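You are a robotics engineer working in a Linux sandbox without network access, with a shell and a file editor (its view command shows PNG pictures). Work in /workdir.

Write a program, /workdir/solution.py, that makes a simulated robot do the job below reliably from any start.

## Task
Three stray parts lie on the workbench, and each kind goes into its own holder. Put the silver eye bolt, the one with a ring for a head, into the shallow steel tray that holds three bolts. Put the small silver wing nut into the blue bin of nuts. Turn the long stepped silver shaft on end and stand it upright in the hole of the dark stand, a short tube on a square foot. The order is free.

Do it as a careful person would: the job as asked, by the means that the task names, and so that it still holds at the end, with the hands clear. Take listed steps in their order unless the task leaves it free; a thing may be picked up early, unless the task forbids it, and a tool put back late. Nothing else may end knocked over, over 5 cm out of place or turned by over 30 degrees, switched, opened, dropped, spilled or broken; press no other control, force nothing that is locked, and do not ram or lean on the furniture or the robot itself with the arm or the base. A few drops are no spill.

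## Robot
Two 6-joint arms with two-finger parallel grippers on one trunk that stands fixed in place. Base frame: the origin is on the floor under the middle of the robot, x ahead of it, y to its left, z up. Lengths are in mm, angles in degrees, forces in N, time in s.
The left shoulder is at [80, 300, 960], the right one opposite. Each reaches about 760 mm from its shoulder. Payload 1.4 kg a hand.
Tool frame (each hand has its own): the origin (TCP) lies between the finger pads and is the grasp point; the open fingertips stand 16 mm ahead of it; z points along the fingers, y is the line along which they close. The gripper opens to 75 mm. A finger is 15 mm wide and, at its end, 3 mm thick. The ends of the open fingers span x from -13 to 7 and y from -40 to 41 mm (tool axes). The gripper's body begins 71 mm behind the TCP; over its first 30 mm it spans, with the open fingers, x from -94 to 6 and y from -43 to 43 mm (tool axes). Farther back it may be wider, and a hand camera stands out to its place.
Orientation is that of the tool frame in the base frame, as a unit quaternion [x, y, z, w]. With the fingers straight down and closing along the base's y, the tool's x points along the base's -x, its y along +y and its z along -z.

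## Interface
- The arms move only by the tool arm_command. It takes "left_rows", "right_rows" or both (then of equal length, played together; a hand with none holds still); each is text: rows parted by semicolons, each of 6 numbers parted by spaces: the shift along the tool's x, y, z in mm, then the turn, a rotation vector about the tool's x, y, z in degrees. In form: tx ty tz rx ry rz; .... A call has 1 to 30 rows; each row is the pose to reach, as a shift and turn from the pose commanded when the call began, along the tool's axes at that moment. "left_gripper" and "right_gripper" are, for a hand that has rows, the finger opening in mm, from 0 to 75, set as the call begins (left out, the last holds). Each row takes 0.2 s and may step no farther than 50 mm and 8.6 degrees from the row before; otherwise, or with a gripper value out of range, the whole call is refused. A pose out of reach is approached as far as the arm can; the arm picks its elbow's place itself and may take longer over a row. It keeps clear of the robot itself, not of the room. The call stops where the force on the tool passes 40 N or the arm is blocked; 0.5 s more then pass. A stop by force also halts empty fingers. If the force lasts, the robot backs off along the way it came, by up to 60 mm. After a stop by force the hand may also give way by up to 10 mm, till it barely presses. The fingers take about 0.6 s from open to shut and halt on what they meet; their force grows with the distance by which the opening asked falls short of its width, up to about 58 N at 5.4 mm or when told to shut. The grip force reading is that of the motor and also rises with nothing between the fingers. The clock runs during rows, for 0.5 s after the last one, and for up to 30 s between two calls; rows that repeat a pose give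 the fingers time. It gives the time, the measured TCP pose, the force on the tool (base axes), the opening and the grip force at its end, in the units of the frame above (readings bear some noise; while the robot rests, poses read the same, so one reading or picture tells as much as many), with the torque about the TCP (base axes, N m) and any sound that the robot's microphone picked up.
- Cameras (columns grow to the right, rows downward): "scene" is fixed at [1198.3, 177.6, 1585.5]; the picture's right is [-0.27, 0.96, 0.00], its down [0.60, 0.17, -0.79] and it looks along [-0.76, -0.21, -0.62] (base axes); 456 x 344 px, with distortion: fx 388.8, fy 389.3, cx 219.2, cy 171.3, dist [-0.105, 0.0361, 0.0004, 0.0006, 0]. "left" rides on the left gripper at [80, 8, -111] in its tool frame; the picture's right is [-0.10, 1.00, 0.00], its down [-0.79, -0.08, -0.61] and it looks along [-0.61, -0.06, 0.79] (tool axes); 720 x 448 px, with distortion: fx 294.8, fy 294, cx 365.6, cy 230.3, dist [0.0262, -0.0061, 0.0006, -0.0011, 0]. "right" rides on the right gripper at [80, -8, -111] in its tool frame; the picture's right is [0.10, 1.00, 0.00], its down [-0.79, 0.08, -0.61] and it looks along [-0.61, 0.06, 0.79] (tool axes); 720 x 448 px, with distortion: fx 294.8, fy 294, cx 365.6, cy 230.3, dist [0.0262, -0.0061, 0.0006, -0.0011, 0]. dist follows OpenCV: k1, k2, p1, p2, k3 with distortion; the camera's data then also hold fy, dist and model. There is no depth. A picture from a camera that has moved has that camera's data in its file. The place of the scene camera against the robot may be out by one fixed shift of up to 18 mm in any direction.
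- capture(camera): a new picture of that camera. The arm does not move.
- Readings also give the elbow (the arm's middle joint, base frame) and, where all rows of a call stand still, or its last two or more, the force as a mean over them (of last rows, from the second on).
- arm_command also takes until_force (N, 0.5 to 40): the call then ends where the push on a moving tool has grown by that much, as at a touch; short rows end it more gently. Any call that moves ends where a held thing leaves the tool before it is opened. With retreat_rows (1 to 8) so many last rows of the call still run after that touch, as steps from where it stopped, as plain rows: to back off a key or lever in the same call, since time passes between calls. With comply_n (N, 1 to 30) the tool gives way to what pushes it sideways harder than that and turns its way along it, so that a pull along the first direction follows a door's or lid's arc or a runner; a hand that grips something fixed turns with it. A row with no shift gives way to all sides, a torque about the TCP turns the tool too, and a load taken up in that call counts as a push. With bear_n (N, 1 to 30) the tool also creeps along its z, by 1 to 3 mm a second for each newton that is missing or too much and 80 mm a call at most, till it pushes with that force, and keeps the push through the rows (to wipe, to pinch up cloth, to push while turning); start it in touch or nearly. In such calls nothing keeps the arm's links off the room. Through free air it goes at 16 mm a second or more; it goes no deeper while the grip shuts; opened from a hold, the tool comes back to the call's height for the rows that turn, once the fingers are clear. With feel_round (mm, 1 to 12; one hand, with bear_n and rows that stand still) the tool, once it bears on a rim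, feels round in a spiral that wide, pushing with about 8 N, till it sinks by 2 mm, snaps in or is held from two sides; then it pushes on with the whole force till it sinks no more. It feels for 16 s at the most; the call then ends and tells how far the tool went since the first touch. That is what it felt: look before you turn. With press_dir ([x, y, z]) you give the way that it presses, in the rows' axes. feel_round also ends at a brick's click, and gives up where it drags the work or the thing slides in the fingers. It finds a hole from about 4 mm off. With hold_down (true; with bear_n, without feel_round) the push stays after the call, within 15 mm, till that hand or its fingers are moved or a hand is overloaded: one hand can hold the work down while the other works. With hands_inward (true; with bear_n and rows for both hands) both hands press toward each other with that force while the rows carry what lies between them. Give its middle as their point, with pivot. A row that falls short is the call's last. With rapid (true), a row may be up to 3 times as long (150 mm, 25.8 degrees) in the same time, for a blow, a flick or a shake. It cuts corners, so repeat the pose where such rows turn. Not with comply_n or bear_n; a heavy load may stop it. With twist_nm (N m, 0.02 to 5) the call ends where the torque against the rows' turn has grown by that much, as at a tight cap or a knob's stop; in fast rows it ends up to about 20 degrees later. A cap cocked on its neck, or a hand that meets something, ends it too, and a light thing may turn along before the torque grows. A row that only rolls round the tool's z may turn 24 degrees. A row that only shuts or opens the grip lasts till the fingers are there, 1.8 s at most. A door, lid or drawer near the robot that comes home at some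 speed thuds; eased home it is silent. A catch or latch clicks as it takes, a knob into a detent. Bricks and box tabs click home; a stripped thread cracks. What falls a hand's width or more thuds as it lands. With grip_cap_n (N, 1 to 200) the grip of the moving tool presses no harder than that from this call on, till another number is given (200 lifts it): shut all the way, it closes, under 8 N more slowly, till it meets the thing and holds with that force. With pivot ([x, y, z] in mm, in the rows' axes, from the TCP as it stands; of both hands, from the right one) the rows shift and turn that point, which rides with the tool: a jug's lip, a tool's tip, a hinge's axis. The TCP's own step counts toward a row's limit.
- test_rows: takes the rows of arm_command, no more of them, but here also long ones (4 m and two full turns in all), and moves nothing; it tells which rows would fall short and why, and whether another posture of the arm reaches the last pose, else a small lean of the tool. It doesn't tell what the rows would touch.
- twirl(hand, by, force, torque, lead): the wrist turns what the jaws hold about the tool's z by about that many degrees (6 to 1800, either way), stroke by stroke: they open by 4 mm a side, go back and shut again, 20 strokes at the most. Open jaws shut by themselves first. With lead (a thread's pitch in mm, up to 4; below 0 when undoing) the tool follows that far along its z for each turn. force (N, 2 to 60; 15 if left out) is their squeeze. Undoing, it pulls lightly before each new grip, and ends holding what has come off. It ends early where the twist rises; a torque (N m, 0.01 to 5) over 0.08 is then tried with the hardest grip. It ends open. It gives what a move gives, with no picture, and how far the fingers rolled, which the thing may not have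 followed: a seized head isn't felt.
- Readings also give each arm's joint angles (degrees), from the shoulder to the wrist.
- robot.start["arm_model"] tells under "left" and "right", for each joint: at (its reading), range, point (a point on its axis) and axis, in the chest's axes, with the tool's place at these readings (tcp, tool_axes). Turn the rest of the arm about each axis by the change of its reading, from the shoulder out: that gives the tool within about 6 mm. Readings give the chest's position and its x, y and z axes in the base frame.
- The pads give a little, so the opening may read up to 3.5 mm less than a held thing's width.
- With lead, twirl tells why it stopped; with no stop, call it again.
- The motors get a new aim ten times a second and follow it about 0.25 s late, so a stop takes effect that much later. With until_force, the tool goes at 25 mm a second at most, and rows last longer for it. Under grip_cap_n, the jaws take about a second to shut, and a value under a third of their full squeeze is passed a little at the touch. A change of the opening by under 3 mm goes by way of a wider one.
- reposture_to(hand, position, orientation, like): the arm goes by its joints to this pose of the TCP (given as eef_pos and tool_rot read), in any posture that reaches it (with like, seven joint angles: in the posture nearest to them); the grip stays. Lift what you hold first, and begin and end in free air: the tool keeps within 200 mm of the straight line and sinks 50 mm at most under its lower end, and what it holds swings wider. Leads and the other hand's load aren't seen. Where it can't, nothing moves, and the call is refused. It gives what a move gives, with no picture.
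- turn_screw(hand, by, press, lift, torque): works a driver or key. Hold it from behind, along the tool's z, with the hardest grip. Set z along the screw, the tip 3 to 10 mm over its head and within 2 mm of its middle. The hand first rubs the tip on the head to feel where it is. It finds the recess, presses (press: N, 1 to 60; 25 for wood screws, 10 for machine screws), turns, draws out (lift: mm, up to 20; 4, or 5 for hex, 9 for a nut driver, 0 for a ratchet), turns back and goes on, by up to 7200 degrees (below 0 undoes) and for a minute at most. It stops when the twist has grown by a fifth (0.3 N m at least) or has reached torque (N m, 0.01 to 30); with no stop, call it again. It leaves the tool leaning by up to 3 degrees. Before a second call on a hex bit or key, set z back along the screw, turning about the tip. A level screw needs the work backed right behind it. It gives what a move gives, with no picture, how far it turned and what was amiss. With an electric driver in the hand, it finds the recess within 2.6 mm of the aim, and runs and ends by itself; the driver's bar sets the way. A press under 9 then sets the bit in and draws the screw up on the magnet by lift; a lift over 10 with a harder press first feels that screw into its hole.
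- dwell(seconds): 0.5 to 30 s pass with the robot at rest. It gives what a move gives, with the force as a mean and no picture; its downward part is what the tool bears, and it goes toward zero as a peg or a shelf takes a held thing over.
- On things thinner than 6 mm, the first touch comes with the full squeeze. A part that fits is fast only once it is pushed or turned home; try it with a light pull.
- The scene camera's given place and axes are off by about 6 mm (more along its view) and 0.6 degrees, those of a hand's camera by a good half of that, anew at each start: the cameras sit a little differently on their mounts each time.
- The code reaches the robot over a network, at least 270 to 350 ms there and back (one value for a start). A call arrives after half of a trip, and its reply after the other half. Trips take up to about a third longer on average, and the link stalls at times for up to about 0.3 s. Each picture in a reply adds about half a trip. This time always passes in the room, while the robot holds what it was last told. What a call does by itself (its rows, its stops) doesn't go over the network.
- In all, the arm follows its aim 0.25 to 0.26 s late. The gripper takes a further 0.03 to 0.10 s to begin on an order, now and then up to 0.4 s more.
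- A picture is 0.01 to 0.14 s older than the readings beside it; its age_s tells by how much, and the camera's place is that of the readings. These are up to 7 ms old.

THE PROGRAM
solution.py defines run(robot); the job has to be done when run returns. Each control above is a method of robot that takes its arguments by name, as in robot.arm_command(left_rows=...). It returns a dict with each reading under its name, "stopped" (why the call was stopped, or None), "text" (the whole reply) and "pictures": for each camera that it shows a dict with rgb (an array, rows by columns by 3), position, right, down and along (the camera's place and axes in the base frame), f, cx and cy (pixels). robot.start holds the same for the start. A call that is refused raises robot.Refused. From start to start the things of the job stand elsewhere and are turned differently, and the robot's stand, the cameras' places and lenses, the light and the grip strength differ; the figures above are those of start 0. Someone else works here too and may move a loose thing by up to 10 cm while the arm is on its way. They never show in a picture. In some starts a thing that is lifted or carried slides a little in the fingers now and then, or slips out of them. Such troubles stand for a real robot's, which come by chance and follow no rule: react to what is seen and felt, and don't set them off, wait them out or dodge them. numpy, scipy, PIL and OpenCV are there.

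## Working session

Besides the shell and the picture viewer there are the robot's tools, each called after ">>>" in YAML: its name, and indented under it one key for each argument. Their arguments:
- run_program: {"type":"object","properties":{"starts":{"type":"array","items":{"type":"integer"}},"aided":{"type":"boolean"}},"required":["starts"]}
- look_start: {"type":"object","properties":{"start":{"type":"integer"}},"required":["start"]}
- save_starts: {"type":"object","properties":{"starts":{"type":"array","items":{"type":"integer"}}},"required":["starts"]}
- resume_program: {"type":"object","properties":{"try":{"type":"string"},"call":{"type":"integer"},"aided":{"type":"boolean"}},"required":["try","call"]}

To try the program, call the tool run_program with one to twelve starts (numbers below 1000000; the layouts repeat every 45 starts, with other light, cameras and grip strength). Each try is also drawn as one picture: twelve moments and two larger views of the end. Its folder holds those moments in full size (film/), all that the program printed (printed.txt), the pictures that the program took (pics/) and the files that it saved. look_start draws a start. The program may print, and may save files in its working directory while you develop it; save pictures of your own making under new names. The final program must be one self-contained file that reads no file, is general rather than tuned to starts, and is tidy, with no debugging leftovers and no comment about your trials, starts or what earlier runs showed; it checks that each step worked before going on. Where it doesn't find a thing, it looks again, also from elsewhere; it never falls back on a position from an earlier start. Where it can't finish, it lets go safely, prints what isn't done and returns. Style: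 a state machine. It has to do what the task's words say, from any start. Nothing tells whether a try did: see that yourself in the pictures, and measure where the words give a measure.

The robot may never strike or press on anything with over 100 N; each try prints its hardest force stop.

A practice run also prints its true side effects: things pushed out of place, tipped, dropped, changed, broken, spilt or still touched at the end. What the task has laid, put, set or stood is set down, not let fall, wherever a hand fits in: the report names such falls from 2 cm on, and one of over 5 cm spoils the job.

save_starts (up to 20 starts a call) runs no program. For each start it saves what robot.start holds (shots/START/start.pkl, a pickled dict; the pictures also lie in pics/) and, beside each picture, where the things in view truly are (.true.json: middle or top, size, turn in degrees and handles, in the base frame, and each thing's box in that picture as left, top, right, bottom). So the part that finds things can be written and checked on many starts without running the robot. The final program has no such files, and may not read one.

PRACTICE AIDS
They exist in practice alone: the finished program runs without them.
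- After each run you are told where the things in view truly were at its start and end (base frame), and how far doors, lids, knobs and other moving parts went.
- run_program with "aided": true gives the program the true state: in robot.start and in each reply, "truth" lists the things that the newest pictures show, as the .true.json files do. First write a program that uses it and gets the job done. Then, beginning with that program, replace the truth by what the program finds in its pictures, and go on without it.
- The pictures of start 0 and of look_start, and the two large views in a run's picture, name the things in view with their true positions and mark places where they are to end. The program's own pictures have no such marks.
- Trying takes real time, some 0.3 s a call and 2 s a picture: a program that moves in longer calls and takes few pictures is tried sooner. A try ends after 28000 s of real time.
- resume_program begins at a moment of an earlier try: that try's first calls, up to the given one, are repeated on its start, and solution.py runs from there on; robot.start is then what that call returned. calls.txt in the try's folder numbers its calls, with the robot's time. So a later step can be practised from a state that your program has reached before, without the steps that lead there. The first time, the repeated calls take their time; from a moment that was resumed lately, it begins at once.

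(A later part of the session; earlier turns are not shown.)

```bash
cd /workdir && cat src/40_things.py; cat dev/sideview.py dev/inserr.py dev/inhand.py
```

```text
# ---------------------------------------------------------------- finding things

SEARCHED = (430, 920, -500, 420)
OVERLAP, HELD_MATCH = 0.4, 0.16
BLURS = (3.5, 1.6, 0.7)


@dataclass(eq=False)
class Thing:
    """A shape at a pose, with the views that it was fitted to and how well it matched them."""
    shape: Shape
    pose: Frame
    match: float = 0.0
    views: tuple = ()

    @property
    def centre(self):
        return self.pose.place(np.array([self.shape.centre], float))[..., 0, :]

    @property
    def balls(self):
        return self.pose.place(self.shape.balls[:, :3]), self.shape.balls[:, 3]

    def at(self, frame):
        """The thing, whose pose is given in a frame, in the base frame."""
        return Thing(self.shape, frame @ self.pose)

    def distance(self, points):
        return self.shape.distance((points - self.pose.origin[..., None, :]) @ self.pose.axes)

    def beside(self, points):
        """Signed distance of points from the thing as seen from above."""
        return self.distance(points * (1, 1, 0) + (0, 0, BENCH + self.shape.levels[0][1]))

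    def hides(self, points, eye):
        return self.shape.hides(*((place - self.pose.origin) @ self.pose.axes for place in (points, eye)))


@lru_cache(maxsize=10)
def materials(view):
    """For each pixel: how unlike the bench it is, and how like each colour of the things."""
    colour = np.log(blur(view.rgb.astype(np.float32), 0.7) + 8)
    tone = np.dstack([colour.mean(-1), colour[..., 0] - colour[..., 2], np.ones(view.wood.shape, np.float32)])
    known = cv2.resize(tone * view.wood[..., None], None, fx=0.25, fy=0.25, interpolation=cv2.INTER_AREA)
    bench = cv2.resize(blur(known, 7) + 1e-3 * known.mean((0, 1)) + 1e-9, tuple(view.size))
    darker, cooler = (bench[..., i] / bench[..., 2] - tone[..., i] for i in (0, 1))
    glare = cv2.morphologyEx((view.rgb.min(-1) > 215).astype(np.uint8), cv2.MORPH_OPEN, np.ones((7, 7), np.uint8))
    strange = np.clip(np.hypot(darker / 0.4, cooler / 0.2) * 1.5 - 0.5, 0, 1) * (1 - glare)
    strange = cv2.morphologyEx(strange, cv2.MORPH_CLOSE, np.ones((3, 3), np.uint8))
    blue = np.clip((-tone[..., 1] - 0.25) / 0.2, 0, 1)
    grey = (1 - blue) * np.clip((0.2 + cooler) / 0.15, 0, 1)
    images = {"strange": strange, "blue": blue, "steel": grey * np.clip((1.9 - darker) / 0.5, 0, 1),
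              "dark": grey * np.clip((darker - 0.5) / 0.3, 0, 1)}
    return {name: (1 + 254 * image).astype(np.uint8) * (view.depth == 255) for name, image in images.items()}


@lru_cache(maxsize=10)
def edge_fields(view):
    """The picture's edges as unit vectors of twice their normal's angle, for each of BLURS."""
    colour = np.log(blur(view.rgb.astype(np.float32), 0.7) + 12)
    tone = np.dstack([colour.mean(-1), colour[..., 0] - colour[..., 2]])
    across, down = cv2.Sobel(tone, -1, 1, 0, scale=1 / 8), cv2.Sobel(tone, -1, 0, 1, scale=1 / 8)
    field = np.dstack([(across ** 2 - down ** 2).sum(-1), (2 * across * down).sum(-1)])
    field /= cv2.dilate(length(field), np.ones((3, 3), np.uint8))[..., None] + 0.04 ** 2
    return [(np.tanh(blur(field, sigma) * max(1, 0.7 * sigma)) * 127).astype(np.int8) for sigma in BLURS]


def doubled_normal(step):
    """What an edge field shows on a line that runs along a step in the picture."""
    angle = 2 * np.arctan2(step[..., 0], -step[..., 1])
    return np.stack([np.cos(angle), np.sin(angle)], -1)


def contour(thing, view, others=()):
    """The points of a thing's outline that a view sees, in the thing's frame; their normals; the share seen."""
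    eye = (view.camera.origin - thing.pose.origin) @ thing.pose.axes
    places, along, radius = np.split(thing.shape.outline, [3, 6], 1)
    normal = np.cross(along, places - eye)
    points = places + normal / length(normal)[:, None] * radius
    facing = ~thing.shape.hides(points, eye)
    points, along = points[facing], along[facing]
    placed = thing.pose.place(points)
    shown = view.shows(placed)
    for other in others:
        shown &= ~other.hides(placed, view.camera.origin)
    step = view.project(thing.pose.place(points + along)[shown]) - view.project(placed[shown])
    return points[shown], doubled_normal(step) * length(step)[:, None], shown.mean()


def slide(pose, change):
    """A pose moved in the plane of the bench by x, y and yaw."""
    return Frame(pose.origin + change * (1, 1, 0), turn(2, change[..., 2]) @ pose.axes)


def fit(thing, views, others=(), stages=(0, 1, 2), move=slide, spread=None):
    """Moves a thing till its outline lies on the edges in the views; its match tells how well it does."""
    views = tuple(view for view in views if contour(thing, view, others)[2] > 0.3)
    spread = np.array([6, 6, 480 / max(thing.shape.reach, 30)] if spread is None else spread)
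    count = len(spread)
    for stage in stages:
        probes = move(thing.pose, np.vstack([np.zeros(count), np.eye(count)]))
        terms = []
        for view in views:
            points, normals = contour(thing, view, others)[:2]
            pixels = view.project(probes.place(points)).astype(np.float32).reshape(count + 1, -1)
            if len(points) > 5:
                field = edge_fields(view)[stage].astype(np.float32)
                terms.append((field, pixels[0], pixels[1:] - pixels[0], normals.ravel().astype(np.float32) / 127))
        if not terms:
            return Thing(thing.shape, thing.pose)
        sizes = np.array([length(term[3].reshape(-1, 2)).sum() * 127 for term in terms])

        def responses(changes):
            return np.array([
                cv2.remap(field, (start + changes.astype(np.float32) @ slope).reshape(len(changes), -1, 2), None,
                          cv2.INTER_LINEAR).reshape(len(changes), -1) @ normals
                for field, start, slope, normals in terms])

        def cost(changes):
            return 0.002 * ((changes / spread) ** 2).sum(-1) - responses(changes).sum(0) / sizes.sum()

        tries = np.stack(table(*[np.linspace(-1, 1, 5 if count == 3 else 3)] * count), -1) * spread / 2.5 ** stage
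        change = evolve(cost, tries, spread / 2.5 ** stage / 2, count, 4, 15)[0]
        match = np.sort(responses(change[None])[:, 0] / sizes)[-thing.shape.witnesses:].mean()
        thing = Thing(thing.shape, move(thing.pose, change), float(match), views)
    return thing


def shaken(pose, change):
    """A pose shifted along its own axes and turned around its y and z."""
    return pose @ Frame(change[..., :3], spin(np.concatenate([0 * change[..., :1], change[..., 3:]], -1)))


def hangs_askew(part, view):
    """Whether a view shows the place where a held part should be, but not the part."""
    seen = fit(part, [view], (), (1, 2), shaken, (4, 3, 3, 5, 5))
    log("in hand", seen.match)
    return bool(seen.views) and seen.match < HELD_MATCH


def fit_upright(shaft, views):
    """Fits the upright shaft, which can turn between the pads but hardly lean across them."""
    def leant(pose, change):
        return shaken(pose @ SHAFT_FOOT, change) @ SHAFT_FOOT.inverse()

    return fit(shaft, views, (), (0, 1, 2), leant, (5, 5, 5, 2, 0.5))


def fit_held(held, tool, views):
    """The best match for the upright shaft, which may have turned between the pads and slid along its axis."""
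    def slip(pose, change):
        x, z, angle = np.moveaxis(change, -1, 0)
        return tool @ Frame(np.stack([x, 0 * x, z], -1), turn(1, angle)) @ tool.inverse() @ pose

    starts = [Thing(SHAFT, slip(tool @ held.pose, np.array([0, 0, angle]))) for angle in range(-40, 41, 10)]
    found = sorted((fit(shaft, views, (), (0, 1), slip, (4, 8, 6)) for shaft in starts), key=lambda shaft: -shaft.match)
    found = [fit_upright(Thing(SHAFT, shaft.pose @ Frame((along, 0, 0))), views)
             for shaft in found[:2] for along in range(-27, 46, 9)]
    log("held", *[f"{shaft.match:.2f}/{(shaft.centre - held.at(tool).centre)[2]:.0f}" for shaft in found])
    return max(found, key=lambda shaft: shaft.match - length(shaft.centre - held.at(tool).centre) / 1000)


def anchored(view, thing, others):
    """A copy of a view whose camera is moved so that it sees a thing exactly at its known place."""
    view = copy.copy(view)
    view.camera = thing.pose @ fit(thing, [view], others, (1, 2)).pose.inverse() @ view.camera
    return view


def candidates(shape, views, others, area, count=16):
    """Places where no view sees wood through a thing but some do around it, each with its score."""
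    step = 3.0 if shape.reach > 60 else 2.0
    reach = np.arange(-int(shape.reach / step) - 5, int(shape.reach / step) + 6) * step
    yaws = np.arange(0, shape.period, np.clip(600 / shape.reach, 6, 20))
    points = bench_grid(area, step)
    score = np.zeros((len(yaws),) + points.shape[:2], np.float32)
    for level, section in shape.levels:
        points[..., 2] = BENCH + level
        strange, colour = (np.array([view.sample(materials(view)[name], points) for view in views])
                           for name in ("strange", shape.colour))
        solid = (strange.sum(0, np.float32) / 255 / np.maximum((strange > 0).sum(0, np.float32), 1)) ** 2
        free = np.ones_like(solid)
        for other in others:
            free *= other.beside(points) > 3
        body, around = solid * colour.max(0) / 255 * free, solid * free
        for sheet, yaw in zip(score, yaws):
            x, y = np.meshgrid(reach, reach, indexing="ij")
            gap = shape.distance(np.stack([x, y, np.full_like(x, section)], -1) @ turn(2, yaw))
            inside, band = gap <= 0, (gap > 2) & (gap < 9)
            sheet += cv2.filter2D(body, -1, inside / inside.sum(), borderType=cv2.BORDER_CONSTANT)
            sheet -= cv2.filter2D(around, -1, band / band.sum())
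    found = []
    for _ in range(count):
        k, i, j = np.unravel_index(score.argmax(), score.shape)
        if score[k, i, j] < 0.15 * len(shape.levels):
            break
        found.append((Thing(shape, on_bench(*points[i, j, :2], yaws[k])), score[k, i, j] / len(shape.levels)))
        alike = abs((yaws - yaws[k] + shape.period / 2) % shape.period - shape.period / 2) < 25
        near = int(max(8, shape.reach / 5) / step)
        score[alike, max(i - near, 0):i + near + 1, max(j - near, 0):j + near + 1] = 0
    return found


def find(shapes, views, others, area, bench=None):
    """The best match for a thing in an area that is seen twice, clear of the others and on the bench; or None."""
    def ranked(found):
        found = [(thing, score) for thing, score in found
                 if len(thing.views) > 1 and all(np.mean(other.beside(thing.balls[0]) < 0) < OVERLAP for other in others)
                 and (bench is None or bench.margin(thing.centre[None, None]) > -5)]
        return sorted(found, key=lambda pair: -pair[0].match - 0.3 * pair[1])

    found = ranked((fit(thing, views, (), (0, 1)), score)
                   for shape in shapes for thing, score in candidates(shape, views, others, area))
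    found = ranked((fit(thing, views, others, (1, 2)), score) for thing, score in found[:4])
    log("found", *[value for pair in found[:2] for value in pair])
    sure = (thing for thing, score in found if thing.match - thing.shape.least_match > 0.3 * max(0.7 - score, 0))
    return next(sure, None)


def scan(shape, box, views, count, known=()):
    """The best matches for a shape on the floor of the tray or bin, apart from the things known to lie there."""
    x, y = table(*[np.arange(11 - half, half - 9, 3) for half in box.shape.floor[:2]])
    yaws = np.arange(0, shape.period, np.clip(450 / shape.reach, 10, 20))
    poses = box.pose @ Frame(np.c_[x, y, x * 0 + box.shape.floor[2]], turn(2, yaws)[:, None])
    middles = Thing(shape, poses[0]).centre
    views = [view for view in views if view.arm is not None]
    score, weight = np.zeros(poses.origin.shape[:2]), 0.3
    for view in views:
        seen = view.shows(middles) & ~box.hides(middles, view.camera.origin)
        if seen.any():
            field = edge_fields(view)[1].astype(np.float32) / 127
            seen = seen * 250 / length(view.camera.origin - box.pose.origin)
            weight += seen
            typical = np.flatnonzero(seen)[length(middles[seen > 0] - middles[seen > 0].mean(0)).argmin()]
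            for sheet, row in zip(score, poses):
                points, normals = contour(Thing(shape, row[typical]), view)[:2]
                if len(points) > 5:
                    response = (view.sample(field, row.place(points)) * normals).sum((1, 2))
                    sheet += response / length(normals).sum() * seen

    def within_walls(pose, play):
        places, radii = Thing(shape, box.pose.inverse() @ pose).balls
        return (abs(places[..., :2]) + radii[:, None] < box.shape.floor[:2] + play).all((-1, -2))

    def unknown(places):
        return np.all([length(places - thing.centre) > 9 for thing in known], 0)

    score *= within_walls(poses, 1.5) * unknown(middles) / weight
    found = []
    while len(found) < count and score.max() > 0.05:
        best = np.unravel_index(score.argmax(), score.shape)
        found.append(fit(Thing(shape, poses[best]), views, [box], (1, 2)))
        score[:, Thing(shape, poses[best]).distance(middles) < 9] = 0
    found = [thing for thing in found if within_walls(thing.pose, 2.5) and unknown(thing.centre)]
    return sorted(found, key=lambda thing: -thing.match)


def contents(box, views):
    shape, most = CONTENTS[box.shape]
    return [thing for thing in scan(shape, box, views, most + 3)[:most] if thing.match > shape.least_match]


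def near_edge(views):
    """The x of the bench's near edge: the line along y on which the views agree most in showing an edge."""
    points = bench_grid((440, 620, -380, 400), 2)
    response, count = 0.0, 0
    for view in views:
        step = view.project(points + (0, 1, 0)) - view.project(points)
        field = view.sample(edge_fields(view)[1].astype(np.float32), points)
        shown = view.shows(points)
        response += ((field * doubled_normal(step)).sum(-1) * shown).sum(1)
        count += shown.sum(1)
    return points[np.argmax(response / np.maximum(count, 300)), 0, 0]


class Bench:
    """How far each place is from the bench's edge and from things of no known shape."""

    STEP = 4

    def __init__(self, views, things):
        self.edge = near_edge(views)
        points = bench_grid(SEARCHED, self.STEP)
        strange = np.array([view.sample(materials(view)["strange"], points) for view in views])
        for image, view in zip(strange, views):
            for thing in things:
                image[thing.hides(points, view.camera.origin)] = 0
        free = ((strange > 0) & (strange < 128)).sum(0) >= np.maximum(0.4 * (strange > 0).sum(0), 1)
        for thing in things:
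            free |= thing.beside(points) < 14
        free = cv2.morphologyEx(free.astype(np.uint8), cv2.MORPH_CLOSE, np.ones((5, 5), np.uint8))
        free = cv2.copyMakeBorder(free * (points[..., 0] > self.edge), 1, 1, 1, 1, cv2.BORDER_CONSTANT, value=0)
        inner, outer = (cv2.distanceTransform(mask, cv2.DIST_L2, 5) for mask in (free, 1 - free))
        self.room = (inner - outer) * self.STEP

    def margin(self, points):
        cells = ((points[..., 1::-1] - SEARCHED[2::-2]) / self.STEP + 1).astype(np.float32)
        return cv2.remap(self.room, cells, None, cv2.INTER_LINEAR, borderMode=cv2.BORDER_REPLICATE)
from inhand import *
ims=[]
for a in sys.argv[1:]:
    run,n=a.split('@'); j=part(f'/workdir/runs/{run}/ck/{n}_insert.pkl',3)
    st=j.world.things['stand']; sh_=j.hand.held.at(j.hand.tool)
    for v in j.world.views[-3:]:
        a=anchored(v,st,j.world.others('stand'))
        c=st.pose.origin+(0,0,100)
        m=[(st.pose.place(contour(st,a)[0]),(0,255,0)),(sh_.pose.place(contour(sh_,a)[0]),(0,0,255))]
        ims.append(crop(a,c,250,480,marks=m)); print(a.camera.origin-st.pose.origin, v.camera.origin-a.camera.origin, round(fit(st,[a],(),(2,)).match,2), round(fit_upright(sh_,[a]).match,2))
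grid(ims,3)
from data import *
import core,re
def lite(f):
    d=dict(vars(core)); d.update({'P:'+k:v for k,v in PINCHES.items()}); d['PROXY']=None
    class U(pickle.Unpickler):
        def persistent_load(s,k): return None if k.startswith('/') else d[k]
    return U(open(f,'rb')).load()[0]
for run in sorted(sum([glob.glob(f'/workdir/runs/{r}_start*') for r in sys.argv[1:]],[])):
    fs=sorted(glob.glob(run+'/ck/*_insert.pkl'))
    if not fs: continue
    L=pickle.load(open(run+'/log.pkl','rb')); states=sorted(os.path.basename(f) for f in glob.glob(run+'/ck/*.pkl'))
    for f in fs:
        n=int(os.path.basename(f)[:3]); j=lite(f)
        T=L[n][2].get('truth'); 
        if not T: continue
        T=T.get('things') if isinstance(T,dict) else T
        K={}
        for m in range(n,n-8,-1):
            TT=L[m][2].get('truth') or []; TT=TT.get('things') if isinstance(TT,dict) else TT
            for t in TT: K.setdefault(t['name'],t)
        s,st=K['layshaft'],K['shaft stand']
        est=j.hand.held.at(j.hand.tool); e=est.pose.place(np.array([[0,0,16.]]))[0]-j.world.things['stand'].pose.origin
        t=np.array(s['centre'])-np.r_[st['centre'][:2],860]
        nxt=[x for x in states if int(x[:3])>n][0][4:-4]
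        print(run[14:],n,j.hand.side[0],'est',e,'true',t,'err',e-t,'tilt',s['tilt'],'est',np.degrees(est.pose.axes[:2,0]),'foot',j.foot()[:2],nxt)
print(s)
from data import *
import core
def part(f,keep):
    d=dict(vars(core)); d.update({'P:'+k:v for k,v in PINCHES.items()}); d['PROXY']=None
    class U(pickle.Unpickler):
        def persistent_load(s,k): return k if k.startswith('/') else d[k]
    j=U(open(f,'rb')).load()[0]
    for v in j.world.views[-keep:]:
        for a in('rgb','depth','wood'):
            if isinstance(getattr(v,a),str): setattr(v,a,np.load(getattr(v,a))['arr_0'])
    return j
if __name__=='__main__':
    ims=[]
    for run in sorted(glob.glob('/workdir/runs/032_start*')):
        for f in sorted(glob.glob(run+'/ck/*_lay.pkl')):
            j=part(f,3)
            if j.part!='eye bolt': continue
            v=[v for v in j.world.views[-3:] if v.arm][-1]
            t=j.hand.held.at(j.hand.tool)
            c=contour(t,v)
            s=fit(t,[v],(),(1,2),lambda p,ch:p@Frame(ch[...,:3]*1.0,spin(np.stack([0*ch[...,0],ch[...,3],ch[...,4]],-1))),(4,3,3,5,5))
            print(run[14:],f[-11:],round(c[2],2),round(s.match,2),t.pose.inverse().place(s.centre[None])[0]-BOLT.centre)
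            im=v.rgb[...,::-1].copy()
            for a,b in v.project(s.pose.place(contour(s,v)[0])): cv2.circle(im,(int(a),int(b)),1,(0,0,255),-1)
            ims.append(im[130:440,215:515])
    grid(ims,4)
```

```bash
cd /workdir && sed -n 1,330p src/70_job.py
```

```text
# ---------------------------------------------------------------- the job

SURVEY = ((440, 300, 32, 0), (440, 130, 34, 0), (540, 140, 42, -70), (560, 260, 42, 80))
PARKED = (380, 330, 25, 0)
MOST_PLANS, MOST_FAULTS, MOST_STOPS = 9, 5, 15
WORTH_A_DRAW = 5


@dataclass(eq=False)
class Move:
    """One use of a hand: its grip on a thing, then the place in the holder or the shift over the bench."""
    choice: np.ndarray
    cost: float
    hand: Hand
    pinch: Pinch
    name: str
    to_holder: bool = False

    @property
    def at_full_reach(self):
        """Whether the stand is so far that the shaft must be gripped no deeper than planned."""
        return self.to_holder and self.name == "shaft" and seating(self.choice[REST])[2] > 4


class Job:
    """The state machine: each state is a method that returns the next state.

    A part goes through plan, approach, grasp and lift, and then through carry, lay and check_box
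    or through raise_shaft, sight, align, insert, stand and check_stand. Where that is out of
    reach, drag or set_aside first bring the part or the bin to a better place.
    """

    def __init__(self, robot):
        self.hands = [Hand(robot, side) for side in SIDES]
        self.world = World(robot, self.hands)
        self.waiting, self.undone = ["eye bolt", "wing nut", "shaft"], []
        self.put_off, self.drawn = set(), False
        self.part = self.holder = self.move = self.hand = None
        self.source = self.target = self.place = self.spot = self.way = None
        self.plans = self.faults = self.stops = 0
        self.sights, self.stations = [], []
        self.after_stop = self.survey

    def run(self):
        state = self.rise
        while state is not None:
            log("STATE", state.__name__, self.part)
            try:
                state = state()
            except (Stopped, ArithmeticError, LookupError, ValueError, cv2.error) as reason:
                log("TROUBLE", traceback.format_exc())
                print(f"The step {state.__name__} broke off: {reason}")
                self.stops += 1
                if self.stops >= 2 * MOST_STOPS:
                    break
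                state = self.recover if self.stops < MOST_STOPS else self.abandon
        self.undone += [f"the {part} is not in the {HOLDERS[part]}: too many steps broke off"
                        for part in [self.part, *self.waiting] if part]
        print("Not done: " + "; ".join(self.undone) if self.undone else "All three parts are in their holders.")

    # ------------------------------------------------------------ moving and looking

    def partner(self, hand):
        return self.hands[hand is self.hands[0]]

    def planner(self, hand, without=None, moved=None):
        """A planner for a hand, whose partner will be parked unless it holds something."""
        partner = self.partner(hand)
        balls = partner.arm.balls(partner.tool if partner.held else self.post(partner, *PARKED), OPEN)
        floor = max([BENCH, *self.world.lost.values()])
        return Planner(hand.arm, self.world.obstacles(without, moved), balls, self.world.bench, floor)

    def post(self, hand, x, y, tilt, roll):
        """A pose high over the bench, given for the left hand and mirrored for the right."""
        mirror = 1 if hand.side == "left" else -1
        place = np.array([x, y * mirror, BENCH + 220])
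        heading = np.degrees(np.arctan2(*(place - hand.arm.base)[1::-1]))
        return Frame(place, attitude(heading, tilt) @ turn(2, roll * mirror))

    def go(self, hand, tool, opening):
        widest = max(hand.width, opening or 0)
        path, clear = self.planner(hand).route(hand.goal, hand.arm.true_joints(tool), widest, hand.held)
        if not clear:
            raise Stopped(f"there is no clear way for the {hand.side} hand")
        hand.trim = np.zeros(6)
        hand.follow(path, 20 if hand.held else 35, opening)

    def park(self, hand):
        tool = self.post(hand, *PARKED)
        if length(hand.tool.origin - tool.origin) > 40:
            self.go(hand, tool, None if hand.held else OPEN)

    def travel(self, hand, tool, opening=None):
        if self.partner(hand).held is None:
            self.park(self.partner(hand))
        self.go(hand, tool, opening)

    def back_off(self, hand, height=70):
        hand.move(self.planner(hand).way_out(hand.tool, hand.width, hand.held, height)[1:])

    def descend(self, hand, way):
        """Goes down a way in stages, settles over its end and touches down; gives by how much it stays too high."""
        rise = way.origin[1, 2] - way.origin[0, 2]
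        near = way[0].nudged(way[0].change_to(way[1]) * 12 / rise) if rise > 12 else way[2]
        hand.move(way[-2:3:-1])
        hand.correct()
        hand.move(way[3:1:-1])
        hand.correct()
        hand.move(near, 10)
        hand.settle()
        log("near", hand.miss())
        for push in (2, 7, 13, 19):
            hand.move(raised(way[0], -push), 5)
            high = hand.tool.origin[2] - way.origin[0, 2]
            log("touch", push, high, hand.miss())
            if high < 1.5:
                break
        return high

    def release(self, opening):
        """Eases the grip first, so that the fingers flick nothing away."""
        self.hand.fingers(self.hand.width + 4)
        self.hand.held = None
        self.hand.fingers(opening)

    def holds(self):
        return self.hand.held is not None and self.move.pinch.widths[0] < self.hand.width < self.move.pinch.widths[1]

    def peek(self, points, distance, slope, earlier=()):
        """A new view of some points, by whichever free hand gets the best one."""
        options = [(*self.planner(hand).viewpoint(hand.goal, points, distance, slope, earlier), hand)
                   for hand in self.hands if hand.held is None]
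        tool, cost, hand = min(options, key=lambda option: option[1])
        log("peek", hand.side, tool.origin, cost)
        if cost > HOPELESS:
            return self.world.look()
        self.travel(hand, tool, OPEN)
        return self.world.look(hand)

    def inspect(self, thing, earlier=()):
        return self.peek(thing.balls[0][::4], 170 + thing.shape.reach, 60, earlier)

    def tour(self):
        """Pictures of the whole bench from the free hands and the scene camera."""
        views = []
        for hand in self.hands:
            if hand.held is None:
                for place in SURVEY:
                    self.travel(hand, self.post(hand, *place), OPEN)
                    views.append(self.world.look(hand))
                self.park(hand)
        return views + [self.world.look()]

    def relocate(self, name, around, views=()):
        """Finds a thing that is not where it was, first nearby and then all over the bench; True if it is found."""
        self.world.lose(name)
        for hand in self.hands:
            if hand.held:
                self.park(hand)
        views = [*views, self.world.look()]
        ring = np.r_[around[:2], BENCH + 5] + level_ring(0, 0, 60)[::6]
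        for attempt in range(3):
            views.append(self.peek(ring, 280, 60, views))
            if attempt and self.world.search(name, views, around):
                return True
        return self.world.search(name, self.tour())

    # ------------------------------------------------------------ choosing a move

    def direct_move(self):
        part, holder = self.world.things[self.part], self.world.things[self.holder]
        moves = [Move(*self.planner(hand, self.part).job(part, holder), hand, PINCHES[self.part], self.part, True)
                 for hand in self.hands]
        return min(moves, key=lambda move: move.cost)

    def shift_move(self, direct):
        """A move that brings the part to where a hand can take it to its holder, if that beats the direct move."""
        part, holder = self.world.things[self.part], self.world.things[self.holder]
        planners = {hand: self.planner(hand, self.part) for hand in self.hands}
        ideals = {taker: taker.ideals(part, holder) for taker in planners.values()}
        ease = {taker: min(cost for grip, cost in ideals[taker]) for taker in ideals}
        best, least = direct, min(direct.cost - 1, 2 * HOPELESS)
        for taker in sorted(ideals, key=lambda taker: ease[taker] + length(part.centre - taker.arm.base) / 400):
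            if ease[taker] < min(least, HOPELESS) and (best is direct or least > 1.5 * SOUND):
                moves = [Move(*planners[hand].shift(part, pinch, taker, ideals[taker]), hand, pinch, self.part)
                         for hand in self.hands for pinch in planners[hand].pinches(part)]
                move = min(moves, key=lambda move: move.cost)
                log("shift", taker.arm.side, ease[taker], move.hand.side, move.choice, move.cost)
                if move.cost < min(least, HOPELESS):
                    total = move.cost + taker.job(Thing(part.shape, slide(part.pose, move.choice[REST])), holder)[1]
                    best, least = (move, total) if total < least else (best, least)
        return best

    def bin_trouble(self, box):
        """How much harder it gets to grip the part, or to lay it into the bin, with the bin at this place."""
        part, pinch = self.world.things[self.part], PINCHES[self.part]
        planners = [self.planner(hand, self.part, box) for hand in self.hands]
        held = grip_poses(part, pinch, np.array(pinch.ideals[0], float))[1]
        laying = min(planner.place(held, box)[1] for planner in planners) if self.holder == "bin" else 0
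        gripping = min(planner.grips(part, way)[2] for planner, way in product(planners, SHIFT_PINCHES[self.part]))
        return laying + max(gripping - SOUND, 0)

    def draw_move(self):
        """A move that draws the bin a little nearer or out of the part's way, where that is worth it; or None."""
        box = self.world.things["bin"]
        now = self.bin_trouble(box)
        if now < WORTH_A_DRAW:
            return None
        planners = {hand: self.planner(hand, "bin") for hand in self.hands}
        nearest = min(planners.values(), key=lambda planner: length(planner.arm.base - box.centre))
        shifts = [(shift, cost + self.bin_trouble(Thing(BIN, slide(box.pose, shift))))
                  for shift, cost in nearest.draws(box) if cost < SOUND]
        moves = []
        for shift, trouble in sorted(shifts, key=lambda pair: pair[1])[:3]:
            for hand, pinch in product(self.hands, SHIFT_PINCHES["bin"]):
                choice, cost = planners[hand].draw(box, pinch, shift)
                moves.append(Move(choice, trouble + cost / 2, hand, pinch, "bin"))
        log("draw", now, *[f"{shift.round()}:{trouble:.1f}" for shift, trouble in shifts], *[move.cost for move in moves])
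        return min((move for move in moves if move.cost + 2 < now), key=lambda move: move.cost, default=None)

    # ------------------------------------------------------------ states: survey and plan

    def rise(self):
        """Lifts both hands to where their cameras overlook the bench."""
        for hand in self.hands:
            hand.move(Frame(hand.tool.origin + (-40, 0, 110), hand.tool.axes @ turn(1, -6)), 35)
        return self.survey

    def survey(self):
        """Finds the parts, their holders, what lies in those, and the bench's free room."""
        views = self.tour()
        for name in SHAPES:
            if not self.world.search(name, views):
                self.relocate(name, np.reshape(AREA, (2, 2)).mean(1))
        for name in self.world.inside:
            if name in self.world.things:
                self.world.list_contents(name)
        self.world.bench = Bench(views, self.world.things.values())
        return self.choose

    def choose(self):
        """Turns to the next part."""
        self.part, self.plans = self.waiting.pop(0) if self.waiting else None, 0
        self.holder = HOLDERS.get(self.part)
        return self.plan if self.part else self.finish

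    def give_up(self, reason):
        self.undone.append(f"the {self.part} is not in the {self.holder}: {reason}")
        return self.choose

    def plan(self):
        """Checks that the holders stand where they did, looks again for what is missing and chooses the next move."""
        self.after_stop = self.plan
        self.plans += 1
        if self.plans > MOST_PLANS:
            return self.give_up("too many tries failed")
        view = self.world.look()
        for name in HOLDERS.values():
            if name in self.world.things and self.world.unmoved(name, view) is False:
                self.relocate(name, self.world.things[name].centre)
        for name in (self.part, self.holder):
            if name not in self.world.things and not self.world.search(name, self.tour()):
                return self.give_up(f"the {name} was not found")
        move = self.direct_move()
        log("direct", move.hand.side, move.choice, move.cost)
        if move.cost > SOUND:
            move = self.shift_move(move)
        if move.cost > WORTH_A_DRAW and self.part != "shaft" and "bin" in self.world.things and not self.drawn:
            move = self.draw_move() or move
        if move.cost > 2 * SOUND and self.waiting and self.part not in self.put_off:
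            self.put_off.add(self.part)
            self.waiting.append(self.part)
            return self.choose
        if move.cost > HOPELESS:
            return self.give_up("no hand can get at it")
        self.move, self.hand, self.faults = move, move.hand, 0
        return self.approach

    # ------------------------------------------------------------ states: taking and shifting

    def way_to_grip(self):
        move = self.move
        tool, held = grip_poses(self.world.things[move.name], move.pinch, move.choice[GRIP])[:2]
        return self.planner(self.hand, move.name).way_out(tool, move.pinch.opening, None, 60), held

    def approach(self):
        """Hovers over the thing and makes sure that it still lies there, from elsewhere if it is hidden."""
        name = self.move.name
        self.travel(self.hand, self.way_to_grip()[0][-1], OPEN)
        view = self.world.look(self.hand)
        verdict = self.world.in_place(name, view)
        if verdict is None:
            view = self.inspect(self.world.things[name])
            verdict = self.world.confirm(name, view)
            self.travel(self.hand, self.way_to_grip()[0][-1], OPEN)
        if verdict is False:
            self.relocate(name, self.world.things[name].centre, [view])
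            return self.plan
        return self.grasp

    def grasp(self):
        """Goes down on the thing and shuts the fingers; their width tells whether they hold it."""
        hand, move = self.hand, self.move
        self.way, held = self.way_to_grip()
        self.source, self.spot = self.world.things[move.name].pose, self.world.things[move.name].centre
        self.after_stop = self.look_for
        hand.follow([hand.arm.true_joints(self.way[-1])], opening=move.pinch.opening)
        if self.descend(hand, self.way) < 5:
            if move.at_full_reach:
                hand.move(self.way[0], 5)
                hand.settle(0.8, 5)
                log("shallow", hand.miss())
            hand.fingers(0, move.pinch.force)
            hand.held = held
            log("width", hand.width)
            if self.holds():
                del self.world.things[move.name]
                self.place = move.choice[REST] if move.to_holder else None
                self.target = None if move.to_holder else slide(self.source, move.choice[REST])
                return self.drag if held.shape in (SHAFT, BIN) and not move.to_holder else self.lift
            self.release(move.pinch.opening)
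        hand.move(self.way)
        return self.look_for

    def drag(self):
        """Slides the shaft or the bin over the bench to its better place."""
        hand = self.hand
        self.drawn |= hand.held.shape is BIN
        hand.bear(hand.held.shape.weight / 3)
        hand.move(self.target @ hand.held.pose.inverse(), 5)
```

```bash
cd /workdir && sed -n 330,640p src/70_job.py; cat src/65_world.py
```

```text
        hand.move(self.target @ hand.held.pose.inverse(), 5)
        for _ in range(6):
            hand.steady()
            log("drag", hand.miss())
            if length(hand.miss()[:2]) < 3:
                break
            hand.correct(0.7, (1, 1, 0, 0, 0, 0.5))
            hand.follow([hand.goal], 5)
        hand.steady()
        return self.let_lie

    def lift(self):
        """Lifts the thing and makes sure that it came along."""
        hand = self.hand
        if hand.held.shape.weight:
            hand.bear(hand.held.shape.weight)
        hand.move(self.planner(hand).way_out(self.way[0], hand.width, hand.held, 60)[1:], 10)
        if not self.holds():
            return self.recover
        return self.set_aside if not self.move.to_holder else self.raise_shaft if self.holder == "stand" else self.carry

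    def set_aside(self):
        """Carries the part to its target on the bench and lowers it there."""
        hand = self.hand
        way = self.planner(hand).way_out(self.target @ hand.held.pose.inverse(), self.move.pinch.opening, hand.held, 60)
        self.travel(hand, way[-1])
        if not self.holds():
            return self.recover
        self.descend(hand, way)
        if hand.weight:
            hand.bear(0.0)
        return self.let_lie

    def put_back(self):
        """Makes the place that the part came from its target."""
        self.target = self.source
        self.plans += 2
        return self.set_aside

    def let_lie(self):
        """Lets go of a thing that rests on the bench and looks where it lies."""
        hand, name = self.hand, self.move.name
        thing = hand.held.at(hand.tool)
        thing.pose = on_bench(*thing.centre[:2], thing.pose.yaw) @ Frame(np.multiply(thing.shape.centre, (-1, -1, 0)))
        self.spot, hand.weight = thing.centre, 0.0
        hand.relax()
        self.release(self.move.pinch.opening)
        self.back_off(hand)
        self.world.things[name] = thing
        views = [self.world.look(hand)]
        views.append(self.inspect(thing, views))
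        views.append(self.world.look())
        self.world.keep(name, fit(thing, views, self.world.others(name)))
        log("lies", self.world.things[name])
        if self.world.things[name].match < thing.shape.least_match:
            self.relocate(name, self.spot, views)
        return self.plan

    # ------------------------------------------------------------ states: into the tray or the bin

    def way_to_box(self):
        hand, box = self.hand, self.world.things[self.holder]
        planner = self.planner(hand)
        self.place, cost = planner.place(hand.held, box, self.place)
        if cost > SOUND:
            self.place, cost = min((self.place, cost), planner.place(hand.held, box), key=lambda place: place[1])
        log("place", self.place, cost)
        tool = planner.placing(hand.held, box, self.place[None])[0][0]
        top = box.balls[0][:, 2].max() + 35
        return planner.way_out(tool, self.move.pinch.loose, hand.held, max(top - lowest_tip(tool, 0), 45)), cost

    def carry(self):
        """Brings the part over its box and makes sure of both; a bolt that is not held as planned is gripped anew."""
        hand = self.hand
        way, cost = self.way_to_box()
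        if cost > HOPELESS:
            return self.put_back
        self.travel(hand, way[-1])
        view = self.world.look(hand)
        if not self.holds():
            return self.recover
        if self.part == "eye bolt" and self.plans < MOST_PLANS / 2 and hangs_askew(hand.held.at(hand.tool), view):
            return self.put_back
        if self.world.in_place(self.holder, view) is False:
            self.place = None
            found = self.relocate(self.holder, self.world.things[self.holder].centre, [view])
            return self.again(self.carry) if found else self.put_back
        return self.lay

    def lay(self):
        """Lowers the part to the floor of its box and lets go; if something is in the way, it tries elsewhere."""
        hand, box = self.hand, self.world.things[self.holder]
        way = self.way_to_box()[0]
        hand.move(way[-1])
        high = self.descend(hand, way)
        part = hand.held.at(hand.tool)
        drop = part.centre[2] - part.shape.centre[2] - BENCH - box.shape.floor[2]
        log("drop", drop)
        if self.holds() and (drop > 46 or (high > 9 and drop > 18 + 12 * self.faults)):
            hand.move(way[1:])
            self.world.inside[self.holder].append(Thing(HEX_NUT, box.pose.inverse() @ Frame(part.centre - drop * UP)))
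            self.place = None
            return self.again(self.carry)
        self.spot, self.after_stop = part.centre, self.check_box
        self.release(self.move.pinch.loose)
        hand.move(way[1:], 10)
        return self.check_box

    def check_box(self):
        """Looks into the box for the part, from one side after another."""
        box, views = self.world.things[self.holder], []
        local = box.pose.inverse().place(self.spot[None])[0]
        inner = box.shape.floor[:2] - 25
        spot = box.pose.place(np.r_[np.clip(local[:2], -inner, inner), 10][None])[0]
        for radius in (15, 25, 40):
            views.append(self.peek(spot + level_ring(0, 0, radius)[::8], 170 + radius, 70, views))
            if self.world.lies_in(self.part, self.holder, views, self.spot):
                return self.choose
        return self.plan if self.relocate(self.part, spot, views) else self.give_up("it was not seen there")

    # ------------------------------------------------------------ states: into the stand

    def shaft_tool(self, height):
        """The tool's pose with the shaft upright at a height over the bottom of the hole."""
        heading, rest, lean = seating(self.place)
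        return upright(self.world.things["stand"], heading, height, lean) @ self.hand.held.pose.inverse()

    def foot(self):
        """Where the held shaft's round end is, from the middle of the hole's bottom."""
        shaft = self.hand.held.at(self.hand.tool)
        return (shaft.pose @ SHAFT_FOOT).origin - self.world.things["stand"].pose.origin - HOLE_BOTTOM * UP

    def reaches_stand(self):
        self.place, cost = self.planner(self.hand).place(self.hand.held, self.world.things["stand"])
        log("stand", self.place, cost)
        return cost < HOPELESS

    def side_views(self, views):
        """These views and a new one of the scene camera, all anchored on the stand."""
        stand, others = self.world.things["stand"], self.world.others("stand")
        return [anchored(view, stand, others) for view in (*views, self.world.look())]

    def raise_shaft(self):
        """Turns the shaft on end over the stand."""
        hand = self.hand
        if not self.reaches_stand():
            return self.put_back
        self.travel(hand, self.shaft_tool(HOLE_DEPTH + 35))
        hand.correct(share=np.ones(6))
        hand.move(self.shaft_tool(HOLE_DEPTH + 20))
        hand.settle(2, 3)
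        self.sights = []
        return self.sight if self.holds() else self.recover

    def sight(self):
        """Looks from two sides with the other hand, to see the stand and how the shaft now hangs in the grip."""
        hand, stand = self.hand, self.world.things["stand"]
        points = [stand.pose.place(level_ring(0, z, radius)[::8]) for z, radius in ((8, 35), (47, 24))]
        points = np.vstack([*points, stand.pose.origin + np.outer((60, 80, 100, 125, 150), UP)])
        self.stations = []
        for _ in range(2):
            self.sights.append(self.peek(points, 230, 25, self.sights[-3:]))
            self.stations.append(self.partner(hand).tool)
        views = self.sights[-2:]
        if not any([self.world.confirm("stand", view) for view in views]):
            return self.again(self.raise_shaft) if self.relocate("stand", stand.centre, views) else self.put_back
        views = self.side_views(views)
        seen = fit_held(hand.held, hand.tool, views)
        log("hanging", seen.match, hand.held.at(hand.tool).pose.change_to(seen.pose))
        if seen.match < HELD_MATCH:
            return self.again(self.sight)
        hand.held = seen.at(hand.tool.inverse())
        if not self.reaches_stand():
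            return self.put_back
        change = hand.tool.change_to(self.shaft_tool(HOLE_DEPTH + 20))
        return self.align if length(change[:3]) < 30 and length(change[3:]) < 10 else self.again(self.raise_shaft)

    def align(self):
        """Brings the shaft in line with the hole, till the views from both sides show it there."""
        hand, helper = self.hand, self.partner(self.hand)
        for _ in range(4):
            if self.planner(hand).strain(self.shaft_tool(HOLE_DEPTH)) > 6 and not self.reaches_stand():
                return self.put_back
            hand.move(self.shaft_tool(HOLE_DEPTH + 8), 8)
            hand.settle(1.0, 5)
            views = []
            for station in sorted(self.stations, key=lambda station: length(station.origin - helper.tool.origin)):
                self.travel(helper, station)
                views.append(self.world.look(helper, calibrate=False))
            seen = fit_upright(hand.held.at(hand.tool), self.side_views(views))
            log("over", hand.miss(), seen.match, hand.held.at(hand.tool).pose.change_to(seen.pose))
            if seen.match < HELD_MATCH:
                return self.again(self.sight)
            hand.held = seen.at(hand.tool.inverse())
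            log("foot", self.foot())
            if length(self.foot()[:2]) < 1.2:
                break
        return self.insert

    def insert(self):
        """Lets the shaft sink under a part of its own weight; if it stays on the rim, it is lifted and aimed anew."""
        hand = self.hand
        self.park(self.partner(hand))
        hand.move(self.shaft_tool(HOLE_DEPTH - 4), 6)
        for side, load in ((1, 1.3), (-1, 2.3)):
            if self.foot()[2] > HOLE_DEPTH - 7:
                hand.bear(SHAFT.weight - load)
                log("enter", self.foot())
            if self.foot()[2] > HOLE_DEPTH - 7:
                hand.tremble(side)
                log("tremble", self.foot())
        hand.weight = SHAFT.weight
        if self.foot()[2] < HOLE_DEPTH - 7:
            rest = seating(self.place)[1]
            hand.move(self.shaft_tool(rest - 2), 6)
            for _ in range(4):
                log("down", self.foot())
                if self.foot()[2] < rest + 2:
                    break
                hand.correct(0.8, (0, 0, 1, 0, 0, 0))
                hand.follow([hand.goal], 6)
            if self.foot()[2] < min(max(rest, MOST_SLIDE) + 6 + 3 * self.faults, max(29, rest + 2)):
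                return self.stand
        hand.move(self.shaft_tool(HOLE_DEPTH + 15), 8)
        hand.settle(2, 2)
        return self.again(self.sight if self.faults % 2 else self.align)

    def stand(self):
        """Lets go of the shaft in the hole, after resting it on the bottom where the hand can go that low."""
        hand = self.hand
        if seating(self.place)[1] < 5:
            hand.bear(0.0)
            hand.relax()
            log("borne", self.foot())
        self.world.things["shaft"] = Thing(SHAFT, upright(self.world.things["stand"], 0.0, 0.0))
        self.after_stop, hand.held, hand.weight = self.check_stand, None, 0.0
        hand.fingers(OPEN)
        hand.relax()
        hand.move(hand.tool.shifted(hand.tool.axes[:, 2] * (-60, -60, 0) + 10 * UP), 12)
        return self.check_stand

    def check_stand(self):
        """Looks whether the shaft stands upright on the bottom of the hole."""
        guess, views = self.world.things["shaft"], []
        self.park(self.hand)
        for _ in range(3):
            views.append(self.peek(guess.balls[0][::4], 300, 30, views))
            seen = fit_upright(guess, self.side_views(views))
            off = (guess.pose @ SHAFT_FOOT).change_to(seen.pose @ SHAFT_FOOT)
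            log("standing", seen.match, off)
            if seen.match > HELD_MATCH and length(off[:3]) < 7 and length(off[3:]) < 6:
                return self.choose
        return self.plan if self.relocate("shaft", guess.centre, views) else self.give_up("it was not seen there")

    # ------------------------------------------------------------ states: troubles and the end

    def again(self, state):
        """Another try with the part in hand; after too many it is put back and gripped anew."""
        self.faults += 1
        return state if self.faults <= MOST_FAULTS else self.put_back

    def recover(self):
        """Steadies the arms after a stop or a slip; what is still held is put back."""
        if self.hand is not None and self.hand.held is not None and not self.holds():
            self.spot, self.hand.held, self.hand.weight = self.hand.tool.origin, None, 0.0
        for hand in self.hands:
            hand.resume()
        if self.hand is not None and self.hand.held is not None:
            thing = self.hand.held.at(self.hand.tool)
            if thing.centre[2] - thing.shape.centre[2] < BENCH + 8:
                return self.let_lie
            self.back_off(self.hand, 50)
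            return self.put_back
        for hand in self.hands:
            if hand.tool.origin[2] < BENCH + 150:
                hand.fingers(min(hand.width + 15, OPEN))
                self.back_off(hand)
        return self.after_stop

    def look_for(self):
        """Looks for the thing of the last move on the bench, and then in its box if it was lost over that."""
        box = self.world.things.get(self.holder) if self.holder in self.world.inside else None
        if self.relocate(self.move.name, self.spot) or self.move.name != self.part or box is None:
            return self.plan
        return self.check_box if length((self.spot - box.centre)[:2]) < box.shape.reach + 20 else self.plan

    def abandon(self):
        """Lowers what is still held as far as it goes and lets go of it."""
        for hand in self.hands:
            hand.resume()
            if hand.held is not None:
                if self.stops == MOST_STOPS:
                    hand.move(raised(hand.tool, BENCH - hand.held.at(hand.tool).balls[0][:, 2].min()), 8)
                hand.bear(0.0)
                self.release(OPEN)

    def finish(self):
        """Takes both hands clear of the work."""
        self.after_stop = self.finish
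        for hand in self.hands:
            self.park(hand)


def run(robot):
    Job(robot).run()
# ---------------------------------------------------------------- what is where

SHAPES = {"bin": [BIN], "stand": [STAND], "tray": [TRAY],
          "shaft": [SHAFT], "eye bolt": [BOLT], "wing nut": [NUT, TOPPLED_NUT, LEANING_NUT]}
NEARBY = 220


def apart(first, second):
    """How far two fits of a thing differ, in mm; a turn counts by what it shifts halfway to the thing's end."""
    turned = abs((first.pose.yaw - second.pose.yaw + 45) % 90 - 45)
    return length(first.centre - second.centre) + 0.5 * first.shape.reach * np.radians(turned)


class World:
    """Takes the pictures and keeps track of the things in them."""

    def __init__(self, robot, hands):
        self.robot, self.hands = robot, hands
        picture = robot.start["pictures"]["scene"]
        scene = View(picture, camera_frame(picture), robot_balls=[hand.balls for hand in hands])
        self.calibration = Calibration([hand.arm for hand in hands], scene)
        self.things, self.inside = {}, {"tray": [], "bin": []}
        self.lost, self.found_in = {}, {}
        self.views, self.bench = [], None

    def look(self, hand=None, calibrate=True):
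        """A new picture from a hand or else from the scene camera."""
        name = hand.side if hand else "scene"
        picture = self.robot.capture(camera=name)["pictures"][name]
        balls = [each.balls for each in self.hands]
        if hand:
            view = View(picture, hand.tool @ hand.arm.seat(), hand.arm, hand.q, balls)
            if calibrate:
                self.calibration.add(view, hand.width > OPEN - 1)
        else:
            view = View(picture, self.calibration.scene.camera, robot_balls=balls)
        self.views.append(view)
        for old in self.views:
            if not old.tied:
                old.camera = old.arm.true_tool(old.q) @ old.arm.seat() if old.arm else self.calibration.scene.camera
        return view

    def keep(self, name, thing):
        """Notes a thing's place, and the scene camera's last picture to compare later ones with."""
        self.things[name] = thing
        self.found_in[name] = [view for view in self.views if view.arm is None][-1]
        self.lost.pop(name, None)

    def lose(self, name):
        """Forgets a thing's place, but not how high it reaches."""
        middles, radii = self.things.pop(name, Thing(SHAPES[name][0], on_bench(0, 0, 0))).balls
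        self.lost[name] = (middles[:, 2] + radii).max()

    def others(self, name):
        return [thing for key, thing in self.things.items() if key != name]

    def obstacles(self, without=None, moved=None):
        """All things with what lies in them, one left out by name or one at another place."""
        things = {**self.things, **({moved.shape.name: moved} if moved else {})}
        inside = [thing.at(things[box].pose) for box in self.inside if box in things for thing in self.inside[box]]
        return [thing for name, thing in things.items() if name != without] + inside

    def search(self, name, views, around=None):
        """Looks for a thing in these views, around a place or all over the bench; True if it is found."""
        area = SEARCHED if around is None else np.repeat(around[:2], 2) + (-NEARBY, NEARBY, -NEARBY, NEARBY)
        thing = find(SHAPES[name], views, self.others(name), area, self.bench)
        log("search", name, thing)
        if thing is not None:
            self.keep(name, thing)
        return thing is not None

    def refit(self, name, *more):
        thing = self.things[name]
        views = sorted({*thing.views, *more}, key=lambda view: length(view.camera.origin - thing.centre))
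        self.things[name] = fit(thing, views[:5], self.others(name), (1, 2))

    def confirm(self, name, view):
        """Whether a hand's view shows a thing at its known place; None if it does not show that place."""
        if contour(self.things[name], view, self.others(name))[2] < 0.4:
            return None
        self.refit(name)
        known = self.things[name]
        fits = [fit(known, [view], self.others(name), stages) for stages in ((0, 1, 2), (1, 2))]
        seen = max(fits, key=lambda thing: thing.match)
        log("confirm", name, known, seen, apart(known, seen))
        if seen.match < 0.8 * known.shape.least_match or apart(known, seen) > 6:
            return False
        self.refit(name, view)
        return True

    def unmoved(self, name, view):
        """Whether the scene camera shows a holder just as it did when that was found; None if it is hidden."""
        before, now = (fit(self.things[name], [each], self.others(name)) for each in (self.found_in[name], view))
        log("unmoved", name, before, now, apart(before, now))
        return now.match > 0.6 * before.match and apart(before, now) < 8 if before.views and now.views else None

    def in_place(self, name, view):
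        """Whether a thing is where it was, by a hand's view or, for a holder, the scene camera; None if hidden."""
        verdict = self.unmoved(name, self.look()) if name in HOLDERS.values() else None
        return self.confirm(name, view) if verdict is None else verdict

    def lies_in(self, name, box, views, spot):
        """Whether the views show a part in a box, apart from what lay there before.

        The farther it is from the spot where it was let go, the better it has to show.
        """
        seen = fit(self.things[box], views, self.others(box), (1, 2))
        before = [thing.at(seen.pose) for thing in self.inside[box]]
        found = [thing for shape in SHAPES[name] for thing in scan(shape, seen, views, 5, before)]
        log("lies in", spot, *sorted(found, key=lambda thing: length((thing.centre - spot)[:2]))[:3])
        return any(thing.match > np.interp(length((thing.centre - spot)[:2]), (15, 50), (0.2, 0.27)) for thing in found)

    def list_contents(self, name):
        box = self.things[name]
        self.inside[name] = [thing.at(box.pose.inverse()) for thing in contents(box, box.views)]
```

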